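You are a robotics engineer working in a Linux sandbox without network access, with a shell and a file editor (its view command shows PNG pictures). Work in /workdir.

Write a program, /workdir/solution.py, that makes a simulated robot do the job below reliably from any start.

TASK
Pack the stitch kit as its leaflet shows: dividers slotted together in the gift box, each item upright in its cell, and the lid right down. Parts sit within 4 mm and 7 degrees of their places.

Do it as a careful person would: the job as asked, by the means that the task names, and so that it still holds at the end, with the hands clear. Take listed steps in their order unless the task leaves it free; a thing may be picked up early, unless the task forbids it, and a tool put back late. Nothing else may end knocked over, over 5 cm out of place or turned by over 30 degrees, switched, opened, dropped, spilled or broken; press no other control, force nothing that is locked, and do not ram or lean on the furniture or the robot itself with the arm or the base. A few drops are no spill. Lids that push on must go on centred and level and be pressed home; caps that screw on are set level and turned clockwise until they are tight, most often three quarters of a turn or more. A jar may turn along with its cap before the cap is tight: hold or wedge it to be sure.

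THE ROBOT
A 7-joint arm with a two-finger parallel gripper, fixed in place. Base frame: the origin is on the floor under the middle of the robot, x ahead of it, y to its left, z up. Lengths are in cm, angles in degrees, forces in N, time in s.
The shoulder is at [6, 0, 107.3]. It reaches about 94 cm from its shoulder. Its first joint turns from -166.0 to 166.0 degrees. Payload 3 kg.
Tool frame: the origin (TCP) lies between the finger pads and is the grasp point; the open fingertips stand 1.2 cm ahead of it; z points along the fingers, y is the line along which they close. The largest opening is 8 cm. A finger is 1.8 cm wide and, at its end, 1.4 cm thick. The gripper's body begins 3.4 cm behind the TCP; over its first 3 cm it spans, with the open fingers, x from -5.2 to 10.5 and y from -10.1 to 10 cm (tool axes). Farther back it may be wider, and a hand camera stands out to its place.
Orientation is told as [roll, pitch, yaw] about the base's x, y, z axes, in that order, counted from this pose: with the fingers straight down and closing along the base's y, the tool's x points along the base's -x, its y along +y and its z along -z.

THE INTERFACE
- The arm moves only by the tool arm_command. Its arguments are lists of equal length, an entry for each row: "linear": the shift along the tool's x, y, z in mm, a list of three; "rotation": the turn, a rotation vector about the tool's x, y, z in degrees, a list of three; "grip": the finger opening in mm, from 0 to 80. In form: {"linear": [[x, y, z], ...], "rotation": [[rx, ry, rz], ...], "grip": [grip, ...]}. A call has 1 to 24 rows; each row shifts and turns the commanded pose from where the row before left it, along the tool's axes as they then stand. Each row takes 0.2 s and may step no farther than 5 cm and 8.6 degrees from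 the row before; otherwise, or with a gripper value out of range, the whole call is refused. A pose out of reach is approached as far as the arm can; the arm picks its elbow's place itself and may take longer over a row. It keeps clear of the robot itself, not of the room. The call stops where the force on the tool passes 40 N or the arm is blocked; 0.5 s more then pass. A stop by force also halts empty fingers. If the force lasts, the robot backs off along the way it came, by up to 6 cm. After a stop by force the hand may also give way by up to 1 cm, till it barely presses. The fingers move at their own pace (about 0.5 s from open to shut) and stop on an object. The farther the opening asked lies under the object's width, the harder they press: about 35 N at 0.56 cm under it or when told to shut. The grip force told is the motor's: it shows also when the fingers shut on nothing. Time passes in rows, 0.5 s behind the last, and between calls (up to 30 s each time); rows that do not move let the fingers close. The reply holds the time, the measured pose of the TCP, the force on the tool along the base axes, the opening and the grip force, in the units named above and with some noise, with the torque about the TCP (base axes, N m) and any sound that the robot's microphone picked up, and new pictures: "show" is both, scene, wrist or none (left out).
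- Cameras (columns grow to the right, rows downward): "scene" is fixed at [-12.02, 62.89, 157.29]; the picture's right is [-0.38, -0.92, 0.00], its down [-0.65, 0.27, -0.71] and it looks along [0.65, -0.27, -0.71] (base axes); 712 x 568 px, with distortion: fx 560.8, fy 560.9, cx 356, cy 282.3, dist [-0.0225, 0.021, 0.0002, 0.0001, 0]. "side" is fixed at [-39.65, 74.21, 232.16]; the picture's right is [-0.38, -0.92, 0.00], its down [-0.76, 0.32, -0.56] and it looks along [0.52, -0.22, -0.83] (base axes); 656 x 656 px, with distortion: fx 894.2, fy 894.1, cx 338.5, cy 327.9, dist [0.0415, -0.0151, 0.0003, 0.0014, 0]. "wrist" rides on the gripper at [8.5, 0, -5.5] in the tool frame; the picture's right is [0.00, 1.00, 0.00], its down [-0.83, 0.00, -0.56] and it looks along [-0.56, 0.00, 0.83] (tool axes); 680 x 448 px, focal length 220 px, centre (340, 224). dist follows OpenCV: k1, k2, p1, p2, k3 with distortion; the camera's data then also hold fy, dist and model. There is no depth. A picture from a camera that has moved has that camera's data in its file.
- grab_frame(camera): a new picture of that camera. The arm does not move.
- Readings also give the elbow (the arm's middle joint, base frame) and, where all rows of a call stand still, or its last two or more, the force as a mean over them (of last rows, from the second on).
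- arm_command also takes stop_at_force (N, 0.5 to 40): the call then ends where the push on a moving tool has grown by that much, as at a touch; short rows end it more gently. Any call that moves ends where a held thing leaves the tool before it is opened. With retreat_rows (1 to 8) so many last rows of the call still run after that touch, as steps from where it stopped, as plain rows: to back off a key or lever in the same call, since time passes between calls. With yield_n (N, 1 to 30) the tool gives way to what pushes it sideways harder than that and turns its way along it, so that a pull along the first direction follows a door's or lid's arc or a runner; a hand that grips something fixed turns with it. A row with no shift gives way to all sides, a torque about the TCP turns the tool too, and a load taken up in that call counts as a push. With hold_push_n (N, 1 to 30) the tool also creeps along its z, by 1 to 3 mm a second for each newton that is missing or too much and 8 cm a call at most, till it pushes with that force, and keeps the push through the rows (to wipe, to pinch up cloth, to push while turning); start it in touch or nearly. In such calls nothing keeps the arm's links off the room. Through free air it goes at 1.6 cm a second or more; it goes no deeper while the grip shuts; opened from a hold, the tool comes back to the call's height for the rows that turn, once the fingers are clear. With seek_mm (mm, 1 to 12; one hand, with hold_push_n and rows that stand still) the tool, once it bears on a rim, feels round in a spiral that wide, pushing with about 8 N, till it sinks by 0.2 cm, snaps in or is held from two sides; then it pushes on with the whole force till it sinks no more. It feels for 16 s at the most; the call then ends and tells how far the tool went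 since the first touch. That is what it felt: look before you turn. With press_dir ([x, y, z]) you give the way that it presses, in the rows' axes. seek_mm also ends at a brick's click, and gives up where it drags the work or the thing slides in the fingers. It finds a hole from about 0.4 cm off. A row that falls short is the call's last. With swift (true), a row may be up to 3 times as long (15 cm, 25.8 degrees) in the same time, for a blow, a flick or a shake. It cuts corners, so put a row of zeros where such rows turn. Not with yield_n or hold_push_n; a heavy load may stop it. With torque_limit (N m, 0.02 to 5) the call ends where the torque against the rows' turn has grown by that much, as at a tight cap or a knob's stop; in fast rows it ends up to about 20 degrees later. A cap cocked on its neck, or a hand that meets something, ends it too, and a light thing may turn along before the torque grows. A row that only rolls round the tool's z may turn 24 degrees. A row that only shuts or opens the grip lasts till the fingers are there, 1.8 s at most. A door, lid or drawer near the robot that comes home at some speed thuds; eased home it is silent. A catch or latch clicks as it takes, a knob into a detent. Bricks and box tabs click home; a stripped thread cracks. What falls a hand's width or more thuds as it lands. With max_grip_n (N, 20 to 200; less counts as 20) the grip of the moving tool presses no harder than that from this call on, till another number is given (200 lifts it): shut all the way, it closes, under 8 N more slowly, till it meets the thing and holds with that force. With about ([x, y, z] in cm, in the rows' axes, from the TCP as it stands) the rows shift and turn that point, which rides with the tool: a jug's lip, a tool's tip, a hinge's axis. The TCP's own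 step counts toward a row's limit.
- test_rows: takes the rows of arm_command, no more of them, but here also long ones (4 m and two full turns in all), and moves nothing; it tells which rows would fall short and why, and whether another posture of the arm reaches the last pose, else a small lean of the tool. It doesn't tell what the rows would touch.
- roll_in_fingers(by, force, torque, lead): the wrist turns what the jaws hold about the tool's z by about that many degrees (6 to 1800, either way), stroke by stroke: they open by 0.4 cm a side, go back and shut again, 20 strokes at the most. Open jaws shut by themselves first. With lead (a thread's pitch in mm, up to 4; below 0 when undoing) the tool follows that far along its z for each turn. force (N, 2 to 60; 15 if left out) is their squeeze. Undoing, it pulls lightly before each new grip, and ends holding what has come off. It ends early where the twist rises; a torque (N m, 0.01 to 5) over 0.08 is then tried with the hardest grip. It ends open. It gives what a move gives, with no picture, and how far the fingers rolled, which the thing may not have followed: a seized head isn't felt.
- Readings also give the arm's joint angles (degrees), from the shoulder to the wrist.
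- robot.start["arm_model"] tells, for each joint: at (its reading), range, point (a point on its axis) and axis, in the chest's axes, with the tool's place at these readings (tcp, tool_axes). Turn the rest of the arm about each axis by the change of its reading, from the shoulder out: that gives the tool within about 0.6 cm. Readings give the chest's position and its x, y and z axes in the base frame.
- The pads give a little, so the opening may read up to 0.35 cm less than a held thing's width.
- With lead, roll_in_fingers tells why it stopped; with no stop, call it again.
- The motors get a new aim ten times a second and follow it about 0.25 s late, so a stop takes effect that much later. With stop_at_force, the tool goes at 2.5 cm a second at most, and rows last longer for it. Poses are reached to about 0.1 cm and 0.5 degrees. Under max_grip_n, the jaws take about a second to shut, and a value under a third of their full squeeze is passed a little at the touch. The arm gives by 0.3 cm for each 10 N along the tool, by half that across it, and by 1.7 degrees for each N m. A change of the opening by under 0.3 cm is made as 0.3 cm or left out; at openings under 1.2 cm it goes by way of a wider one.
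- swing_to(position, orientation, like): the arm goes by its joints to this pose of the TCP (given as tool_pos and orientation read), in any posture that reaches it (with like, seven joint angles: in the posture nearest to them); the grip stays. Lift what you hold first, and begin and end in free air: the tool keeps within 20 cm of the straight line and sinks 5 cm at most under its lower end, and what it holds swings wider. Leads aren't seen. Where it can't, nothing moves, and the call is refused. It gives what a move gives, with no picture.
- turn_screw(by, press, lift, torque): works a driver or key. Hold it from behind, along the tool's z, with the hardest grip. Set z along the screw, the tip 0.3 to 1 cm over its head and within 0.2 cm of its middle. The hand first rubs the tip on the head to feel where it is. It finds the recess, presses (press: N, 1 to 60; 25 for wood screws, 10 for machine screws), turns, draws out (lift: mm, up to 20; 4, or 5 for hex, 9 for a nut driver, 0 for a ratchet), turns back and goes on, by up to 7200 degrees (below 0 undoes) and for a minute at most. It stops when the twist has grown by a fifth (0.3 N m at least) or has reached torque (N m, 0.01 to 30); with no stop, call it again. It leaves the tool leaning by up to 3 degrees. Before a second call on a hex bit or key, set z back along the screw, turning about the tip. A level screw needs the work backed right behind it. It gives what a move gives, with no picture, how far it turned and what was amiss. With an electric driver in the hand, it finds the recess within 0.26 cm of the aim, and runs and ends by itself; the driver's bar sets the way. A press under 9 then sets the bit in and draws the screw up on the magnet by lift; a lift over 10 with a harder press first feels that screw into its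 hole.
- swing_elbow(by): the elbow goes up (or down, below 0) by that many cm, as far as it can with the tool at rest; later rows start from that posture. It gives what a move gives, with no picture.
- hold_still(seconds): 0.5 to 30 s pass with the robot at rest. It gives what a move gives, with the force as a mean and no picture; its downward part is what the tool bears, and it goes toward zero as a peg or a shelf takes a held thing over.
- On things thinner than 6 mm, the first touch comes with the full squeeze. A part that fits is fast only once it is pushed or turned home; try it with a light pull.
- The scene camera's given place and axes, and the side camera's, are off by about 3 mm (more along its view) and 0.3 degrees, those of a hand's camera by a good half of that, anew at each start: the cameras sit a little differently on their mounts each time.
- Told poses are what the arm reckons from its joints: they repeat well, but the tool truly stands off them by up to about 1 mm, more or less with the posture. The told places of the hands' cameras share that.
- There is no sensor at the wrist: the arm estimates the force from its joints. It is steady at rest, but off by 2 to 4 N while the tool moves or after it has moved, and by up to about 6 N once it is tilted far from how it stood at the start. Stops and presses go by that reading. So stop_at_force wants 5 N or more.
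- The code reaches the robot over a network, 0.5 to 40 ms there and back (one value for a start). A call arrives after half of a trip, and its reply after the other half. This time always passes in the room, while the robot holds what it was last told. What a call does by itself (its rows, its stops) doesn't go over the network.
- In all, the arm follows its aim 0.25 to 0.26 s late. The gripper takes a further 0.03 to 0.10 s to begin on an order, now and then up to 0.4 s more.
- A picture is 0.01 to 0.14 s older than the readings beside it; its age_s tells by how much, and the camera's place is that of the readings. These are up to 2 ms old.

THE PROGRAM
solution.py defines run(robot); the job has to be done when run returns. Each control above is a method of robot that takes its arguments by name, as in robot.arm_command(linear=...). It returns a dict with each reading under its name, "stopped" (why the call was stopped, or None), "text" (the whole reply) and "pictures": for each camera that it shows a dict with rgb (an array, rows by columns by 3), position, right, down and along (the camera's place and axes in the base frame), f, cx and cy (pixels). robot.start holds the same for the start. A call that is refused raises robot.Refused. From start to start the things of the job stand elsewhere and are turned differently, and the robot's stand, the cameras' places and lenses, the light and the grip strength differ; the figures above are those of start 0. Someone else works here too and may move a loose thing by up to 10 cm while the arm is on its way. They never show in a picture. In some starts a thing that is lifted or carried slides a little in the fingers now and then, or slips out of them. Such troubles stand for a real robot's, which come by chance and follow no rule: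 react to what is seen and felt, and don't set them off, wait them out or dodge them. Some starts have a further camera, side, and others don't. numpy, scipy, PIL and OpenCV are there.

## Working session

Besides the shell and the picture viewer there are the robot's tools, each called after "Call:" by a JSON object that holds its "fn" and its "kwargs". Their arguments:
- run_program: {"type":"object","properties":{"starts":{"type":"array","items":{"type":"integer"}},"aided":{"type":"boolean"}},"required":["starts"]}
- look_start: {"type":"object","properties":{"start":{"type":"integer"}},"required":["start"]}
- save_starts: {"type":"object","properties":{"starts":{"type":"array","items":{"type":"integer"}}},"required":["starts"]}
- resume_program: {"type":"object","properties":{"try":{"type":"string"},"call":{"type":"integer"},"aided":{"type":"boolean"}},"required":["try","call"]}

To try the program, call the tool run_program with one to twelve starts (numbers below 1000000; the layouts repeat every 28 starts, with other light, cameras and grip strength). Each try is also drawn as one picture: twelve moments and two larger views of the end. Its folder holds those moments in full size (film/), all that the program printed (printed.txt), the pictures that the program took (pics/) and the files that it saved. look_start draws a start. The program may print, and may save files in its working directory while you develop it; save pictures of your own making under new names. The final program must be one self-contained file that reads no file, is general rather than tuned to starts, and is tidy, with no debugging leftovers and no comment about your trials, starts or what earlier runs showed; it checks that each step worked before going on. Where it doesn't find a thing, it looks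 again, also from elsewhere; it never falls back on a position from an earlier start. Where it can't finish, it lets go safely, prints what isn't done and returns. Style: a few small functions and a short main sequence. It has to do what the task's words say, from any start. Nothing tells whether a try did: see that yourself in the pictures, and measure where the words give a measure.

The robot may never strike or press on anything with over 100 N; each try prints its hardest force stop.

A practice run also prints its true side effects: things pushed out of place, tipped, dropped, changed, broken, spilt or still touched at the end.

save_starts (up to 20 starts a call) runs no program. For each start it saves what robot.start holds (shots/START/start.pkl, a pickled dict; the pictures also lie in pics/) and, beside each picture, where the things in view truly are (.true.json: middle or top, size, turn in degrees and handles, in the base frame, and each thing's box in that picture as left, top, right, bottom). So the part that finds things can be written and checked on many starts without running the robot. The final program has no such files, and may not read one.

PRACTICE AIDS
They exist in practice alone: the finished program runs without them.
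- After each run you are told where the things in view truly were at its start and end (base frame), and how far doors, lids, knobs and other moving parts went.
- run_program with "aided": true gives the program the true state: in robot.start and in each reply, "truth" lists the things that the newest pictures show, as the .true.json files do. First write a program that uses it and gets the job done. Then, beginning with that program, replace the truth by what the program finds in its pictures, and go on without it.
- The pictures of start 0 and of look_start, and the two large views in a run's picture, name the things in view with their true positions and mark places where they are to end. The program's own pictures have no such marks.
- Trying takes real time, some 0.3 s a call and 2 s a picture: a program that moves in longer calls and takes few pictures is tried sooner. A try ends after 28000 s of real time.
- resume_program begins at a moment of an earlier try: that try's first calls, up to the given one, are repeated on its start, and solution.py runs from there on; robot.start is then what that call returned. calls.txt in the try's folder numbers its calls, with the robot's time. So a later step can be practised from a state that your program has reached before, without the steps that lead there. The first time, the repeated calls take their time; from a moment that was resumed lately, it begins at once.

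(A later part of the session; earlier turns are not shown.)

View /workdir/v/a.png

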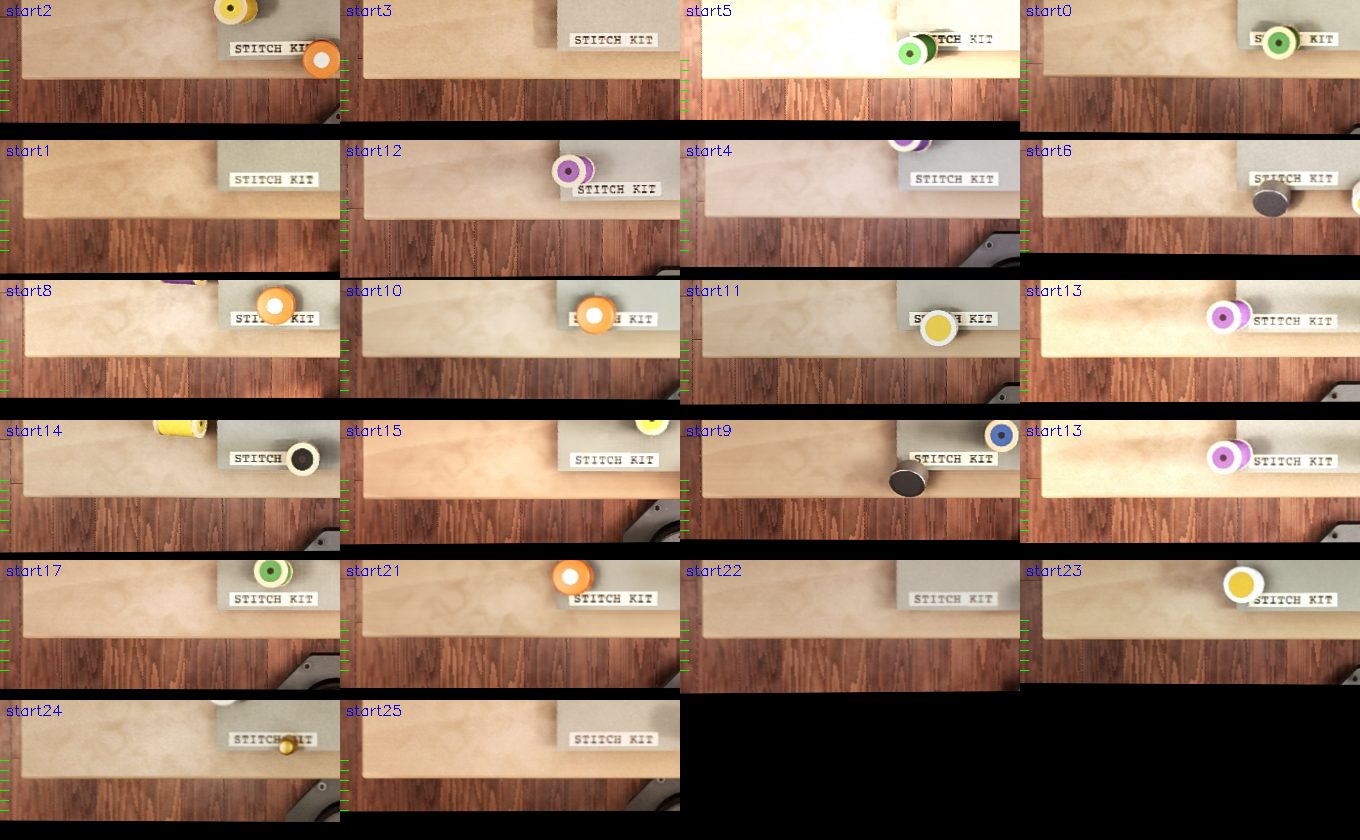

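```bash
cd /workdir && ls && wc -l src/*.py && cat src/10_geom.py src/20_parts.py
```

```text
arm0.py
cov.py
dev_tail.py
devlog.py
edit.py
exp1.py
exp2.py
final.py
geo.py
held.py
m1.pkl
m1.py
m2.pkl
m2.py
m3.py
m4.py
m5.py
mk.sh
mont.py
moves.py
off.py
old
pics
runs
sh.py
shots
solution.py
src
start0
summ.py
t1.py
t10.py
t11.py
t12.py
t13.py
t14.py
t15.py
t16.py
t17.py
t18.py
t19.py
t2.py
t20.py
t21.py
t22.py
t23.py
t24.py
t25.py
t26.py
t27.py
t28.py
t29.py
t3.py
t30.py
t31.py
t32.py
t33.py
t34.py
t4.py
t5.py
t6.py
t7.py
t8.py
t8m.py
t9.py
tb.py
v
vis0.py
x1.py
x_div.py
x_flat.py
x_lid.py
x_tip.py
xp.sh
   96 src/10_geom.py
  249 src/20_parts.py
  237 src/30_view.py
  176 src/40_bench.py
  140 src/50_arm.py
  221 src/60_moves.py
  365 src/70_job.py
 1484 total
"""Pack the stitch kit: dividers into the gift box, each item into its cell, then the lid.

Lengths are in cm and angles in degrees. A pose is a 4 x 4 matrix in the base frame.
Things are found by their colours and measured by fitting their edges in the wrist camera.
"""
import copy
import itertools
from typing import NamedTuple

import cv2
import numpy as np
from numpy.linalg import inv, norm
from scipy.spatial.transform import Rotation

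X, Y, Z = np.eye(3)


# ---------------------------------------------------------------- geometry

def shift(x=0.0, y=0.0, z=0.0):
    pose = np.eye(4)
    pose[:3, 3] = x, y, z
    return pose


def turn(axis, angle=1.0):
    """A turn about the origin by the rotation vector axis * angle."""
    pose = np.eye(4)
    pose[:3, :3] = Rotation.from_rotvec(np.multiply(axis, angle), degrees=True).as_matrix()
    return pose


def spot(pose):
    return pose[..., :3, 3]


def apply(pose, points):
    return points @ np.swapaxes(pose[..., :3, :3], -1, -2) + pose[..., None, :3, 3]


def local(pose, point):
    """A point of the base frame in the frame of the pose."""
    return (point - spot(pose)) @ pose[:3, :3]


def unit(vector):
    return vector / (norm(vector, axis=-1, keepdims=True) + 1e-12)


def heading(vector):
    return np.degrees(np.arctan2(vector[1], vector[0]))


def angle_between(a, b):
    return np.degrees(np.arccos(np.clip(unit(a) @ unit(b), -1, 1)))


def swing(a, b):
    """The shortest turn that takes direction a to direction b."""
    axis = np.cross(a, b)
    return turn(unit(axis) if norm(axis) > 1e-9 else X, angle_between(a, b))


def rotation_vector(pose):
    return Rotation.from_matrix(pose[:3, :3]).as_rotvec(degrees=True)


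def corners(x, y, z):
    return np.array(list(itertools.product(x, y, z)), float)


def span(low, high, spacing):
    return np.linspace(low, high, int(np.ceil((high - low) / spacing)) + 1)


def tilt_of(pose):
    return angle_between(pose[:3, 2], Z)


def placed(points, turns):
    """Each of the turns at each of the points."""
    poses = np.tile(turns, (len(points), 1, 1, 1))
    poses[..., :3, 3] += points[:, None]
    return poses.reshape(-1, 4, 4)


def solid_distance(points, half):
    """Signed distance to a block with three half sizes, or to a cylinder with radius and half height."""
    if len(half) == 2:
        points = np.stack([norm(points[..., :2], axis=-1), points[..., 2]], axis=-1)
    beyond = np.abs(points) - half
    return norm(np.maximum(beyond, 0), axis=-1) + np.minimum(beyond.max(-1), 0)


def yaws(step, stop=180):
    return np.array([turn(Z, yaw) for yaw in range(0, stop, step)])


# ---------------------------------------------------------------- the parts and their shapes

GREENER, REDDER, BRIGHTER, ANY = np.array([(-1, 1, 0), (1, 0, -1), (0.25, 0.25, 0.25), (0, 0, 0)])
SIDES = [(k, side * (X, Y)[k], (Y, X)[k]) for k in (0, 1) for side in (-1, 1)]


def line(start, end, tint=ANY, outward=Z, spacing=0.4):
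    """Samples of an edge: rows of point, direction, the tint that ends there, and the side towards which it ends."""
    start, end = np.array(start, float), np.array(end, float)
    count = max(3, int(norm(end - start) / spacing))
    points = start + np.outer((np.arange(count) + 0.5) / count, end - start)
    return np.stack(np.broadcast_arrays(points, unit(end - start), tint, outward), axis=1)


def side_of(half, k, out, along, height=0):
    """The ends of one of the SIDES of a rectangle."""
    middle, run = half[k] * out + height * Z, half[1 - k] * along
    return middle - run, middle + run


def patch(points, normal=Z):
    """Samples of a surface: rows of point and normal. One without a normal shows from all sides."""
    return np.stack(np.broadcast_arrays(points, normal), axis=1)


def border(half, height, spacing, facing=0):
    """Surface samples round a rectangle that face up (0), outward (1) or inward (-1)."""
    return np.concatenate([patch(line(*side_of(half, k, out, along, height), spacing=spacing)[:, 0],
                                 facing * out if facing else Z) for k, out, along in SIDES])


class Part:
    """A thing at a pose.

    skin: pairs of colour and surface samples; solids: pairs of offset and half sizes;
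    alike: the turns that leave it looking the same; lying: its tilt when it has fallen over.
    """
    name, pose, colour, skin, solids, alike, lying = "", None, "", [], [], yaws(180, 360), 90

    def distance(self, points):
        return np.min([solid_distance(local(self.pose @ offset, points), half) for offset, half in self.solids], axis=0)

    def hulls(self):
        """Points round each of the solids, in the part's own frame."""
        return [apply(offset, corners(*np.outer(half, (-1, 1)))) for offset, half in self.solids]


class Pads(Part):
    """The black finger pads in the tool frame; the wrist camera is calibrated on them."""

    def __init__(self, opening):
        self.half = opening / 2

    def edges(self, _eye):
        back, front, top, tip = -0.82, 0.89, -0.65, 0.83
        runs = [((back, 0.25, top), (back, 0.8, top)), ((front, 0.3, tip), (front, 0.75, tip)),
                ((-0.65, 0.79, top), (0.65, 0.79, top)), ((front, 0.915, -0.5), (front, 0.905, 0.7))]
        return np.concatenate([line(*((np.array(run) + self.half * Y) * (1, s, 1)), spacing=0.1)
                               for run in runs for s in (-1, 1)])


class Mat(Part):
    """The work mat, with the origin in the middle of its top, and the table under it."""
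    name, half, thickness = "mat", np.array([40.0, 17.0]), 0.9
    skin = [("not wood", np.vstack([border(half - 0.3, 0, 3), border(half - 1.2, 0, 3)])),
            ("wood", np.vstack([border(half + 1, -thickness, 3), border(half + 1.6, -thickness, 3)]))]
    solids = [(shift(z=-5), (*half, 5)), (shift(z=-5 - thickness), (200, 200, 5))]

    def edges(self, eye):
        return np.concatenate([line(*side_of(self.half, k, out, along, -self.thickness * (eye @ out > self.half[k])),
                                    GREENER, out, 0.7) for k, out, along in SIDES])

    def inset(self, points):
        """How far inside its edge the points lie."""
        return (self.half - np.abs(local(self.pose, points)[..., :2])).min(-1)

    def sides(self):
        """Left, right, front and back: a frame in the middle of the edge, with y inward, and half its length."""
        return [(self.pose @ shift(*self.half[k] * out) @ turn(Z, heading(out) + 90), self.half[1 - k]) for k, out, _ in SIDES]


class Leaflet(Part):
    """Origin in the middle of its foot; it leans back towards y."""
    name, lean = "leaflet", turn(X, -29)
    pictures = corners((-16, -14, -11, -4, -2, 2, 4, 8.5, 11, 16, 19), [0], (3.3, 6.6))
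    margins = np.vstack([corners(span(-20, 20, 4), [0], [0.5]), corners((-20.5, -19, -7.5, 20.7), [0], (2, 5, 8))])
    skin = [("teal", patch(apply(lean, pictures), -lean[:3, 1])), ("white", patch(apply(lean, margins), -lean[:3, 1])),
            ("wood", patch(corners(span(-20, 20, 4), [-0.8], [0])))]
    solids = [(lean @ shift(0, 4, 12), (22, 4.7, 19.5))]


class Box(Part):
    """Origin in the middle of the rim; x runs along it and y away from the wall with the sticker."""
    name, outer, inner, height, depth = "gift box", (10.9, 5.65), (10.6, 5.35), 4.6, 4.2
    skin = [("teal", np.vstack([border(outer, -0.7, 2, 1), border(outer, -3.5, 2, 1), border(inner, -0.7, 2, -1)])),
            ("not teal", np.vstack([patch(corners(span(-7, 7, 2), (-2, 0, 2), [-3])), border((12, 6.8), -0.5, 3)]))]
    solids = [(shift(-10.75, 0, -2.3), (0.15, 5.65, 2.3)), (shift(10.75, 0, -2.3), (0.15, 5.65, 2.3)),
              (shift(0, -5.5, -2.3), (10.9, 0.15, 2.3)), (shift(0, 5.5, -2.3), (10.9, 0.15, 2.3))]

    def edges(self, eye):
        edges = []
        for k, out, along in SIDES:
            inner, outer = (side_of(half, k, out, along) for half in (self.inner, self.outer))
            if eye @ out > self.outer[k] + 1:
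                edges += [line(*inner, spacing=0.6), line(*outer, BRIGHTER, out - Z, 0.6)]
            elif eye @ out > self.inner[k] + 0.15:
                edges.append(line(*inner, GREENER, Z - out))
            else:
                edges += [line(*outer, GREENER + 0.3 * BRIGHTER, Z + out, 0.6), line(*inner, BRIGHTER, -out - Z, 0.6)]
        return np.concatenate(edges)


class Lid(Part):
    """Origin in the middle of its top, under the knot of the bow."""
    name, outer, height, thickness, seat = "lid", (11.35, 6.1), 1.9, 2.16, shift(z=0.28)
    skin = [("teal", patch(corners((-10.5, -7, -2.5, 2.5, 7, 10.5), (-5.3, -2.8, 2.8, 5.3), [0]))),
            ("ribbon", patch(corners((-10.5, -9, -7.5, 7.5, 9, 10.5), [0], [0]))),
            ("ribbon", patch(corners([0], (-5.3, -4.5, -3.7, 3.7, 4.5, 5.3), [0])))]
    solids = [(shift(z=-0.95), (*outer, 0.95)), (shift(z=0.85), (4.5, 1.1, 0.85))]

    def edges(self, eye):
        edges = []
        for k, out, along in SIDES:
            if eye @ out < self.outer[k]:
                edges.append(line(*side_of(self.outer, k, out, along), GREENER, out + Z))
            end = self.outer[k] * out
            edges += [line(0.5 * end + 0.8 * side, end + 0.8 * side, GREENER, -side, 0.25) for side in (-along, along)]
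        return np.concatenate(edges)


class Divider(Part):
    """Origin in its middle, x along it; slots are open at the top (mouth 1) or the bottom (-1)."""
    thickness = 0.3

    def __init__(self, name, half_length, slots, mouth, seat):
        self.name, self.half_length, self.seat = name, half_length, shift(z=1.5 - Box.depth) @ seat
        notch = [(-0.35, 1.5), (-0.19, 1.2), (-0.19, 0), (0.19, 0), (0.19, 1.2), (0.35, 1.5)]
        slotted = [(-half_length, 1.3), (0.15 - half_length, 1.5), *((s + x, z) for s in slots for x, z in notch),
                   (half_length - 0.15, 1.5), (half_length, 1.3)]
        self.outline = np.insert(mouth * np.array([*slotted, (half_length, -1.5), (-half_length, -1.5)]), 1, 0, axis=1)
        self.solids = [(np.eye(4), (half_length, 0.15, 1.5))]
        self.skin = []
        for end in (-1, 1):
            along, beyond = end * span(0.5, half_length - 0.3, 0.8), end * (half_length + np.array([0.5, 0.8, 1.1]))
            faces = [patch(corners(along, [0.15 * side], (-0.5, 0.8)), side * Y) for side in (-1, 1)]
            self.skin += [("brown", np.vstack(faces)), ("not brown", patch(corners(beyond, [0], (0.5, 1.4)), 0 * Z))]

    def edges(self, eye):
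        starts, ends = self.outline, np.roll(self.outline, -1, 0)
        normals = unit(np.cross(ends - starts, Y))
        facing = ((eye - starts) * normals).sum(1) > 0
        edges = []
        for i, (start, end) in enumerate(zip(starts, ends)):
            tint = REDDER + min(normals[i, 2], 0) * BRIGHTER
            edges += [line(start + s * 0.15 * Y, end + s * 0.15 * Y, tint, normals[i] + s * Y)
                      for s in (-1, 1) if (s * eye[1] > 0.15) != facing[i]]
            if facing[i] != facing[i - 1]:
                edges.append(line(start - 0.1 * Y, start + 0.1 * Y, REDDER, normals[i] + normals[i - 1]))
        return np.concatenate(edges)


class Stand(Part):
    """The blocks between which a divider stands at first; it has the pose of that divider."""
    name = "stand"

    def __init__(self, divider):
        self.pose = divider.pose
        self.solids = [(shift(side * (divider.half_length - 1.65), 0, -1), (0.95, 1.15, 0.5)) for side in (-1, 1)]


class Item(Part):
    """A round item about its z axis: a profile of (radius, height) from top to bottom, and its bands' colours."""

    def __init__(self, name, profile, colours, cell, raised=0.0):
        self.name, self.profile, self.colours = name, np.array(profile, float), colours
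        self.radius, self.half_height = self.profile.max(0)
        self.thickness, self.solids = 2 * self.radius, [(np.eye(4), (self.radius, self.half_height))]
        self.seat = shift(4.3 * cell[0], 2.75 * cell[1], self.half_height + raised - Box.depth)
        self.normals = unit(np.diff(self.profile, axis=0)[:, ::-1] * (-1, 1))
        self.lying = 90 + np.degrees(np.arcsin(self.normals[-2, 1])).clip(0)
        self.alike = np.array([turn(X, flip) for flip in ((0, 180) if colours[0] == colours[-1] == "black" else [0])])
        bands = {}
        for upper, lower, normal, colour in zip(self.profile, self.profile[1:], self.normals, colours):
            count = int(norm(lower - upper) / 0.9 + 0.6)
            for share in (np.arange(count) + 0.5) / max(count, 1):
                radius, height = upper + share * (lower - upper)
                points, radial = self.ring(radius, height, int(4 + 6 * radius))
                bands.setdefault(colour, []).append(patch(points, normal[0] * radial + normal[1] * Z))
        self.skin = [(colour, np.concatenate(rings)) for colour, rings in bands.items()]
        self.colour = min(bands, key=lambda colour: colour in ("pale", "cream"))
        if self.colour == "steel":    # it mirrors its surroundings, so it shows by its rim alone
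            rim, middle = (patch(self.ring(radius, self.half_height, 16)[0]) for radius in (self.radius, 0.8))
            self.skin += [("edge", rim), ("not edge", middle), ("not yellow", middle)]

    @staticmethod
    def ring(radius, height, count):
        angles = np.arange(count) * 2 * np.pi / count
        radial = np.transpose([np.cos(angles), np.sin(angles), 0 * angles])
        return radius * radial + height * Z, radial

    def hulls(self):
        return [np.concatenate([self.ring(radius, height, 12)[0] for radius, height in self.profile[1:-1]])]

    def resting(self, tilt):
        """The pose in which it touches the ground at the origin's height when tilted about y."""
        lean = turn(Y, tilt)
        return shift(z=-apply(lean, self.hulls()[0])[:, 2].min()) @ lean

    def edges(self, eye):
        edges = []
        for i in range(1, len(self.colours)):
            points, radial = self.ring(*self.profile[i], int(8 + 20 * self.profile[i, 0]))
            above, below = (((eye - points) * (r * radial + z * Z)).sum(1) > 0 for r, z in self.normals[i - 1:i + 1])
            shown = above | below if self.colours[i - 1] != self.colours[i] else above != below
            edges.append(np.stack([points, np.cross(Z, radial), 0 * points, radial], axis=1)[shown])
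        for upper, lower, (r, z) in zip(self.profile, self.profile[1:], self.normals):
            cosine = (r * upper[0] + z * (upper[1] - eye[2])) / (r * norm(eye[:2]) + 1e-9)
            if abs(cosine) < 1 and upper[1] - lower[1] > 0.4:
                for side in (-1, 1):
                    angle = np.arctan2(eye[1], eye[0]) + side * np.arccos(cosine)
                    radial = np.array([np.cos(angle), np.sin(angle), 0])
                    edges.append(line(*(r * radial + z * Z for r, z in (upper, lower)), spacing=0.25))
        return np.concatenate(edges)


def spool(colour, cell):
    top, end = [(0, 1.9), (0.28, 1.9), (0.95, 1.9), (1.39, 1.9), (1.39, 1.62)], ["black", colour, "cream", "cream"]
    return Item(colour + " spool", top + [(r, -z) for r, z in top[::-1]], end + [colour] + end[::-1], cell)


def kit_dividers():
    return [Divider("long divider", 10.5, (-6.45, -2.15, 2.15, 6.45), 1, np.eye(4)),
            *(Divider("short divider", 5.25, [0], -1, shift(x) @ turn(Z, 90)) for x in (-2.15, 2.15, -6.45, 6.45))]


def kit_items():
    """The items in the leaflet's order. A cell is (column, row): the row by the sticker is -1, the other 1."""
    tin = [(1.65, 0.83), (1.65, -0.85), (0, -0.85)]
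    return [*(spool(colour, (2 - i, 1)) for i, colour in enumerate(("purple", "blue", "green", "yellow", "red"))),
            Item("pin tin", [(0, 0.85), *tin], ["steel"] * 3, (-1, -1)),
            Item("tape measure", [(0, 0.85), (0.71, 0.85), (1.72, 0.82), (1.72, -0.82), (0, -0.85)],
                 ["pale", "orange", "orange", "orange"], (1, -1)),
            Item("thimble", [(0, 1.1), (0.5, 1.1), (0.78, 0.6), (0.92, -1.1), (0, -1.1)], ["brass"] * 4, (0, -1)),
            Item("bead pot", [(0, 1.85), (1.5, 1.85), (1.5, 1.0), (1.45, -1.85), (0, -1.85)],
                 ["pale", "pale", "pink", "pink"], (-2, -1)),
            spool("black", (2, -1)),
            Item("white tin", [(0, 0.85), (1.17, 0.85), *tin], ["yellow", "pale", "pale", "pale"], (-1, -1), 1.7)]
```

```bash
cd /workdir && cat src/30_view.py src/40_bench.py
```

```text
# ---------------------------------------------------------------- pictures: colours and edges

# hue, its tolerance, least and most saturation, least and most brightness
COLOURS = {"red": (0, 5, 0.65, 1, 0.15, 1), "orange": (26, 12, 0.48, 1, 0.35, 1), "brown": (33, 9, 0.5, 1, 0.15, 1),
           "wood": (26, 12, 0.16, 0.45, 0.4, 1), "brass": (44, 14, 0.4, 1, 0.12, 1),
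           "yellow": (50, 12, 0.45, 1, 0.3, 1), "green": (116, 16, 0.27, 1, 0.12, 1),
           "teal": (168, 32, 0.14, 0.55, 0.12, 1), "blue": (223, 10, 0.45, 1, 0.12, 1),
           "purple": (278, 20, 0.33, 1, 0.12, 1), "pink": (330, 21, 0.3, 0.72, 0.25, 1),
           "black": (0, 180, 0, 1, 0, 0.25), "white": (0, 180, 0, 0.15, 0.75, 1), "cream": (0, 180, 0, 0.6, 0.2, 1),
           "pale": (0, 180, 0, 0.2, 0.35, 1), "steel": (0, 180, 0, 0.35, 0, 1), "ribbon": (324, 30, 0.2, 0.8, 0.25, 1)}


class View:
    """One picture with the place of its camera. free tells for each pixel how far the sight is unobstructed."""

    def __init__(self, picture, camera=None, gains=None):
        self.rgb = np.asarray(picture["rgb"], np.float32)
        self.camera = told_camera(picture) if camera is None else camera
        self.eye = spot(self.camera)
        self.focal = np.array([picture["f"], picture.get("fy", picture["f"])])
        self.centre = np.array([picture["cx"], picture["cy"]]) - 0.5
        self.radial = picture.get("dist", (0, 0))[:2]
        self.free = np.zeros(self.rgb.shape[:2], np.float32)
        self.free[2:-2, 2:-2] = 300
        self.balance(grey_gains(self.palest()) if gains is None else gains)

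    def project(self, points):
        ahead = local(self.camera, points)
        flat = ahead[..., :2] / np.maximum(ahead[..., 2:], 0.01)
        if any(self.radial):
            square = np.minimum((flat ** 2).sum(-1, keepdims=True), 1)
            flat = flat * (1 + square * (self.radial[0] + square * self.radial[1]))
        return flat * self.focal + self.centre

    def shows(self, points):
        """The pixels of some points, and whether the points are in plain sight."""
        pixels = self.project(points)
        return pixels, sample(self.free, pixels) > norm(points - self.eye, axis=-1) + 0.1

    def covered(self, points, margin):
        """The rows and columns of the pixels that a convex thing covers."""
        mask, points = np.zeros(self.free.shape, np.uint8), points[local(self.camera, points)[:, 2] > 0.1]
        if len(points):
            hull = cv2.convexHull(np.clip(self.project(points), -5000, 5000).round().astype(np.int32))
            cv2.polylines(cv2.fillConvexPoly(mask, hull, 1), [hull], True, 1, 2 * margin)
        return np.nonzero(mask)

    def without(self, parts):
        """The same picture, with what lies on or behind some parts left out."""
        view = copy.copy(self)
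        view.free = self.free.copy()
        for part in parts:
            for (offset, half), hull in zip(part.solids, part.hulls()):
                rows, columns = self.covered(apply(part.pose, hull), 1)
                camera, half = inv(part.pose @ offset) @ self.camera, np.array([half[0], *half][-3:])
                rays = np.insert((np.column_stack([columns, rows]) - self.centre) / self.focal, 2, 1, axis=1)
                rays = unit(rays @ camera[:3, :3].T) + 1e-9
                entry = ((-half * np.sign(rays) - spot(camera)) / rays).max(1)
                farthest = norm(apply(part.pose, hull) - self.eye, axis=1).max()
                view.free[rows, columns] = np.minimum(view.free[rows, columns], np.minimum(entry, farthest))
        return view

    def balance(self, gains):
        balanced = np.minimum(cv2.GaussianBlur(self.rgb, (3, 3), 0.6) * np.float32(gains) / 255, 1)
        self.hsv, self.maps = cv2.split(cv2.cvtColor(balanced, cv2.COLOR_RGB2HSV)), {}
        self.glare = np.clip(10 * np.sort(balanced)[..., 1] - 9, 0, 1)

    def palest(self):
        """The colours of the palest pixels that are not overexposed."""
        colours = self.rgb[self.rgb.max(2) < 250]
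        return colours[colours.min(1) >= np.percentile(colours.min(1), 90)]

    def colours_at(self, points):
        pixels, seen = self.shows(points)
        return sample(self.rgb, pixels)[seen]

    def colour(self, name):
        """For each pixel, how well it has a colour, from 0 to 1; allows for colours paling in full light."""
        if name.startswith("not "):
            return 1 - self.colour(name[4:])
        if name == "edge" and name not in self.maps:
            slopes = [cv2.Sobel(self.hsv[2] ** 0.5, -1, *order) for order in ((1, 0), (0, 1))]
            self.maps[name] = cv2.GaussianBlur(np.clip(6 * np.hypot(*slopes) - 0.4, 0, 1), (3, 3), 0)
        if name not in self.maps:
            (hue, saturation, value), (middle, tolerance, *limits) = self.hsv, COLOURS[name]
            unpaled = saturation * (1 + 1.5 * self.glare) + (name == "brown") * 0.5 * np.maximum(value - 0.7, 0)
            misses = [(np.abs((hue - middle + 180) % 360 - 180) - tolerance) / 80,
                      limits[0] - unpaled, saturation - limits[1], limits[2] - value, value - limits[3]]
            self.maps[name] = np.clip(1 - 10 * np.max(misses, axis=0), 0, 1)
        return self.maps[name]


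def grey_gains(colours):
    """The gains for red, green and blue that make most of these colours grey."""
    typical = np.median(colours, axis=0)
    return np.clip(typical.max() / typical, 1, 1.5)


def told_camera(picture):
    camera = shift(*picture["position"])
    axes = np.transpose([picture["right"], picture["down"], picture["along"]])
    camera[:3, :3] = Rotation.from_matrix(axes).as_matrix()
    return camera


def sample(image, pixels):
    """Bilinear values of an image at pixel places; zero outside it."""
    flat = np.clip(pixels, -9, 9999).reshape(-1, 1, 2).astype(np.float32)
    parts = [cv2.remap(image, flat[i:i + 30000], None, cv2.INTER_LINEAR) for i in range(0, len(flat), 30000)]
    return np.concatenate(parts or [[]]).reshape(pixels.shape[:-1] + image.shape[2:])


def coloured(views, colour, points):
    """Those of the points at or beside which a colour shows in most of the pictures that see them."""
    votes = 0
    for view in views:
        pixels, seen = view.shows(points)
        votes = votes + seen * (sample(cv2.dilate(view.colour(colour), np.ones((7, 7))), pixels) - 0.45)
    return points[votes > 0]


def likeness(views, part, poses):
    """How well the pictures' colours bear out each of the poses, from 0 to 1."""
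    if len(poses) > 2000:
        return np.concatenate([likeness(views, part, some) for some in np.array_split(poses, 2)])
    shares = []
    for colour, skin in part.skin:
        points, normals = apply(poses, skin[:, 0]), skin[:, 1] @ np.swapaxes(poses[:, :3, :3], 1, 2)
        weight, match = 0.2, 0.14
        for view in views:
            pixels, seen = view.shows(points)
            facing = np.maximum((unit(view.eye - points) * normals).sum(-1) - 0.1, 0) + (norm(skin[:, 1], axis=1) == 0)
            doubt = 0.15 * facing.sum(1) / len(views)
            weight = weight + (facing * seen).sum(1) + doubt
            match = match + (facing * seen * sample(view.colour(colour), pixels)).sum(1) + 0.25 * doubt
        shares.append(match / weight)
    return np.prod([np.ones(len(poses)), *shares], axis=0) ** (1 / max(len(shares), 1))


def climb(views, part, poses, slack):
    """For each of the poses, that of the best likeness nearby; slack is as for fit."""
    random = np.random.default_rng(0)
    for scale in (1, 0.7, 0.5, 0.3, 0.2):
        steps = np.vstack([np.zeros(6), random.normal(size=(40, 6)) * slack * scale])
        moves = np.tile(np.eye(4), (len(steps), 1, 1))
        moves[:, :3, 3], moves[:, :3, :3] = steps[:, :3], Rotation.from_rotvec(steps[:, 3:], degrees=True).as_matrix()
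        scores = likeness(views, part, (poses[:, None] @ moves).reshape(-1, 4, 4)).reshape(len(poses), len(moves))
        poses = poses @ moves[scores.argmax(1)]
    return poses


def likeliest(views, part, poses, count):
    """The few poses that have the best likeness and are not all alike."""
    scores, chosen = likeness(views, part, poses), []
    while len(chosen) < count and scores.max(initial=0) > 0.3:
        chosen.append(scores.argmax())
        difference = np.abs(poses - poses[chosen[-1]])
        scores[(spot(difference).max(1) < 1) & (difference[:, :3, 2].max(1) < 0.6)] = 0
    return poses[chosen]


def match_edges(view, pose, edges, radius):
    """For each edge sample: the offset to the picture's edge, its weight, and whether it is in view.

    The last result holds the offset's derivatives by a shift and a turn in the part's own axes.
    """
    def at(points):
        return view.project(apply(pose, points))

    points, directions, tints, outward = edges.swapaxes(0, 1)
    pixels, seen = view.shows(apply(pose, points))
    along = unit(at(points + 0.01 * directions) - pixels)
    across = along[:, ::-1] * [-1, 1]
    steps = np.arange(-radius - 1, radius + 1.01, 0.25)
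    ray = pixels[:, None] + steps[:, None] * across[:, None]
    profile = sum(sample(view.rgb, ray + k * along[:, None]) for k in (-1, 0, 1)) / 3
    rise, steps = profile[:, 8:] - profile[:, :-8], steps[4:-4]
    side, tinted = np.sign(((at(points + 0.01 * outward) - pixels) * across).sum(1))[:, None], tints.any(1)
    strength = np.where(tinted[:, None], np.maximum(-side * (rise * tints[:, None]).sum(2), 0), norm(rise, axis=2))
    inner = strength[:, 1:-1]
    peaks = np.where((inner >= strength[:, :-2]) & (inner >= strength[:, 2:]), inner, 0)
    best = np.argmax(np.sqrt(peaks) * np.exp(-0.5 * (steps[1:-1] / radius) ** 2), axis=1)
    peak = peaks[np.arange(len(best)), best]
    crest = np.maximum(strength - 0.7 * peak[:, None], 0) * (np.abs(steps - steps[best + 1, None]) < 1.6)
    offset = crest @ steps / (crest.sum(1) + 1e-9)
    slope = np.transpose([((at(points + 0.001 * axis) - pixels) * across).sum(1) / 0.001 for axis in np.eye(3)])
    weight = np.minimum(peak / np.where(tinted, 16, 28), 1) ** 2 * seen
    return offset, weight, seen, np.hstack([slope, np.radians(np.cross(points, slope))])


def fit(views, part, pose, slack, radii=(6, 4, 3, 2, 2)):
    """Refine a pose till the part's edges lie on the pictures'.

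    slack tells how far it may plausibly shift and turn along its own axes.
    Returns a score, which is the share of the edges that were found times the likeness, and the pose.
    """
    stiffness, moved = 1 / (np.square(slack) + 1e-6), np.zeros(6)
    edges = [part.edges(local(pose, view.eye)) for view in views]
    for radius in radii:
        found = [match_edges(view, pose, some, radius) for view, some in zip(views, edges)]
        offset, weight, seen, slope = (np.concatenate(column) for column in zip(*found))
        step = np.zeros(6)
        for scale in (1.0, 0.5, 0.3, 0.3):
            trust = slope.T * weight / (1 + ((offset - slope @ step) / (scale * radius)) ** 2)
            step = np.linalg.solve(trust @ slope + np.diag(stiffness), trust @ offset - stiffness * moved)
        moved += step
        pose = pose @ shift(*step[:3]) @ turn(step[3:])
    agreement = weight * np.exp(-0.5 * (offset - slope @ step) ** 2)
    share = agreement.sum() / max(seen.sum(), 0.5 * len(seen) / len(views))
    return share * likeness(views, part, pose[None])[0], pose


def best(results, edge=1.0):
    """The best of some pairs of score and pose; the others must beat the first by a factor."""
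    first, *others = results
    other = max(others, key=lambda result: result[0], default=first)
    return other if other[0] > edge * first[0] else first


def refit(views, part, pose, slack):
    """The fit from the pose, or a clearly better one from beside it."""
    nudges = [shift(*way * axis) for axis, free in zip(np.eye(3), slack) if free > 0.3 for way in (-0.8, -0.3, 0.3, 0.8)]
    nudges += [turn(Z, yaw) for yaw in (-5, 5) if slack[5] > 2]
    return best((fit(views, part, pose @ nudge, slack) for nudge in [np.eye(4), *nudges]), 1.06)


def search(views, part, poses, slack, taken=()):
    """The best score and pose that can be reached from some rough poses, apart from the points that are taken."""
    def vacant(poses):
        return norm(spot(poses)[..., None, :] - np.reshape(taken, (-1, 3)), axis=-1).min(-1, initial=9) > 1.2

    poses = climb(views, part, likeliest(views, part, poses[vacant(poses)], 12), slack)
    fits = [fit(views, part, pose, slack) for pose in likeliest(views, part, poses[vacant(poses)], 4)]
    score, pose = best([(0.0, None), *(result for result in fits if vacant(result[1]))])
    return refit(views, part, pose, slack) if score > 0.15 else (score, pose)


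# ---------------------------------------------------------------- where the things are

SHOULDER = np.array([6.0, 0.0, 107.3])
FOUND, SURE = 0.27, 0.5    # the scores from which a thing counts as seen, and as surely seen
# how far a pose may be off, along and about a part's own axes
ON_GROUND = np.array([0.5, 0.5, 0.02, 0, 0, 2.5])
UPRIGHT = np.array([0.4, 0.4, 0.02, 0, 0, 0])
LYING = np.array([0.05, 0.4, 0.4, 12, 0, 0])
FLAT = np.array([0.4, 0.03, 0.4, 0, 4, 0])
ASKEW = np.array([0.4, 0.4, 0.4, 8, 8, 4])


class Unfinished(Exception):
    """A step of the job cannot be done."""


class Bench:
    """The things on the table, as last seen."""

    def __init__(self):
        self.box, self.lid, self.mat, self.leaflet = Box(), Lid(), Mat(), Leaflet()
        self.dividers, self.items = kit_dividers(), kit_items()
        self.parts = [self.lid, *self.dividers, *self.items]
        self.stands, self.packed = [], []

    def things(self, *but):
        things = [self.mat, self.leaflet, self.box, *self.stands, *self.parts]
        return [thing for thing in things if thing.pose is not None and thing not in but]

    def clearance(self, points, *but):
        """The distance of each point from the nearest thing."""
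        return np.min([thing.distance(points) for thing in self.things(*but)], axis=0)

    def seat(self, part):
        return self.box.pose @ part.seat

    def update(self, part, pose):
        """Take a part to be at a pose, or at one that is alike and nearer to how it was.

        A spool first seen lying has toppled off the mat, top first. What is packed goes along with the box.
        """
        before = part.pose
        if before is None:
            before = min((side for side, _ in self.mat.sides()), key=lambda side: local(side, spot(pose))[1]) @ turn(X, 90)
        poses, axis = pose @ part.alike, 2 if isinstance(part, Item) else 0
        part.pose = poses[np.argmax(poses[:, :3, axis] @ before[:3, axis] + 2 * poses[:, 2, 2])]
        if isinstance(part, Item):
            yaw = heading(part.pose[:3, 2] + 1e-4 * self.box.pose[:3, 1])
            part.pose = shift(*spot(pose)) @ turn(Z, yaw) @ turn(Y, tilt_of(part.pose))
        for inside in self.packed if part is self.box else ():
            inside.pose = part.pose @ inv(before) @ inside.pose

    def in_box(self, points, margin=0):
        return (np.abs(local(self.box.pose, points)[..., :2]) - margin < Box.outer).all(-1)

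    def ground(self, points):
        """The points, brought down to the table, the mat or the floor of the box."""
        height = self.mat.pose[2, 3] - Mat.thickness * (self.mat.inset(points) < 0)
        return np.column_stack([points[:, :2], np.where(self.in_box(points), self.box.pose[2, 3] - Box.depth, height)])

    def grid(self, spacing, margin=0):
        """Points on the ground over the mat and a margin round it."""
        return self.ground(apply(self.mat.pose, corners(*(span(-h - margin, h + margin, spacing) for h in self.mat.half), [0])))

    def spot_box(self, views, around, reach, heights):
        """Search round a point for the box, before the height of the table is known."""
        across = span(-reach, reach, 2.5)
        points = around + corners(across, across, heights)
        points = points[(norm(points - SHOULDER, axis=1) < 95) & (points[:, 0] > -20)]
        score, pose = search(views, self.box, placed(points, yaws(15)), (1, 1, 1, 0, 0, 5))
        if score > FOUND:
            self.box.pose = pose if pose[:3, 1] @ (spot(pose) - SHOULDER) > 0 else pose @ turn(Z, 180)
        return score > FOUND

    def spot_furniture(self, views):
        """Find the mat under the box, and the leaflet behind it."""
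        slants = np.array([turn(Z, yaw) for yaw in range(-30, 31, 5)])
        poses = self.box.pose @ placed(corners(span(-12, 12, 1.5), span(-12, 12, 1.5), [-Box.height]), slants[2:-2])
        score, self.mat.pose = search(views, self.mat, poses, (0.6, 0.6, 0, 0, 0, 1.2))
        note("mat", score)
        if score < 0.15:
            raise Unfinished("the mat cannot be seen")
        poses = self.mat.pose @ placed(corners(span(-30, 30, 1.5), span(17, 38, 1), [-Mat.thickness]), slants)
        poses = poses[[likeness(views, self.leaflet, poses).argmax()]]
        self.leaflet.pose = climb(views, self.leaflet, poses, (1, 0.7, 0, 0, 0, 3))[0]

    def rough_poses(self, views, part):
        """The ways in which a part may rest, the commonest first: poses at which its colour shows, and their slack."""
        square, level = turn(Z, heading(self.mat.pose[:3, 0])), self.mat.pose[2, 3]

        def showing(colour, points, height, turns):
            return placed(coloured(views, colour, points + height * Z), square @ turns)

        if part is self.box:
            points = self.grid(1.5, -2) * (1, 1, 0) + (level + Box.height) * Z
            yield placed(points[norm(points - spot(part.pose), axis=1) < 16], square @ yaws(12)), 1.6 * ON_GROUND
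        elif part is self.lid:
            for height, tilt in ((0, 0), (4, 0), (2.5, 25), (2, 10)):
                turns = yaws(10, 360 if tilt else 180) @ turn(X, tilt)
                yield (showing("ribbon", self.grid(1, 4) * (1, 1, 0), level + Lid.height + height, turns),
                       ASKEW if height else ON_GROUND)
        elif isinstance(part, Divider):
            flat = yaws(15, 360) @ turn(X, 90)
            yield showing("brown", self.grid(0.5), 1.5, yaws(15)), ON_GROUND
            yield showing("brown", self.grid(1, 6), 0.15, flat), FLAT
            yield showing("brown", self.grid(1, 6), 1, flat), ASKEW
            yield showing("brown", self.grid(1, 6) * (1, 1, 0), level + 4, flat), ASKEW
        else:
            band = dict(part.skin)[part.colour][:, 0, 2].mean()
            yield showing(part.colour, self.grid(0.5, 9), part.half_height + band, shift(z=-band)[None]), UPRIGHT
            lying = turn(Y, part.lying)
            yield showing(part.colour, self.grid(0.7, 9), part.resting(part.lying)[2, 3], yaws(30, 360) @ lying), LYING
            leaning = turn(Z, -90) @ part.resting(28)[None]
            yield np.vstack([side @ placed(corners(span(-half, half, 0.5), (-0.4, -0.9), [-Mat.thickness]), leaning)
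                             for side, half in self.mat.sides()]), ASKEW
            in_box = self.grid(0.8)[self.in_box(self.grid(0.8))]
            for height, tilt in ((2.8, 30), (4.4, 10), (4.4, 90)):
                yield showing(part.colour, in_box, height, yaws(45, 360) @ turn(Y, tilt)), ASKEW

    def find(self, views, part):
        """Search for a part in all the ways in which it may rest; returns the score and the pose."""
        found, taken = (0.0, None), [spot(other.pose) for other in self.things(part) if type(other) is type(part)]
        for poses, slack in self.rough_poses(views, part):
            score, pose = search(views, part, poses, slack, taken)
            found = best([found, (score * (0.85 if slack is ASKEW else 1), pose)])
            if found[0] > 0.7:
                break
        return found

    def slack(self, part):
        """In which ways a part's pose can be off, as it rests."""
        sunk = apply(part.pose, part.hulls()[0])[:, 2].min() - self.ground(spot(part.pose)[None])[0, 2]
        if part is self.box or abs(sunk) < 0.25 and tilt_of(part.pose) < 0.5:
            return UPRIGHT if isinstance(part, Item) else ON_GROUND
        if abs(sunk) < 0.25 and abs(tilt_of(part.pose) - part.lying) < 0.5:
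            return LYING if isinstance(part, Item) else FLAT
        return ASKEW

    def apart(self, views, part):
        """The pictures without the other things; the walls of the box stay as the background of a divider in it."""
        walled = isinstance(part, Divider) and part.pose is not None and self.in_box(spot(part.pose))
        others = self.things(part, self.mat, self.box if walled else None)
        if part is self.box:
            others = [other for other in others if other is self.lid]
        return [view.without(others) for view in views]

    def confirm(self, views, part):
        """The score and the pose of a part near where it was."""
        return refit(self.apart(views, part), part, part.pose, self.slack(part))

    def follow(self, views, part):
        """Measure a part again, where it was or wherever it has gone; returns whether it was seen."""
        score, pose = self.confirm(views, part)
        note("follow", part.name, score, pv(inv(part.pose) @ pose))
        if score < SURE or part is self.box or tilt_of(pose) > 0.5:
            score, pose = best([(score, pose), self.find(self.apart(views, part), part)], 1.15)
            note("   then", score, pv(inv(part.pose) @ pose))
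        seen = score > (FOUND if norm(spot(pose - part.pose)) < 3 else 1.4 * FOUND)
        if seen:
            self.update(part, pose)
        return seen

    def survey(self, views, parts):
        """Search for those of some parts that are not where they were; one that is not seen has no pose."""
        for part in parts:
            if part.pose is not None:
                score, pose = self.confirm(views, part)
                part.pose = pose if score > SURE else None
        for least in (SURE, FOUND):
            for part in sorted(parts, key=lambda part: part.colour == "steel"):
                score, pose = self.find(self.apart(views, part), part) if part.pose is None else (0, None)
                if score > least:
                    note("found", part.name, score, local(self.box.pose, spot(pose)), tilt_of(pose))
                    self.update(part, pose)
```

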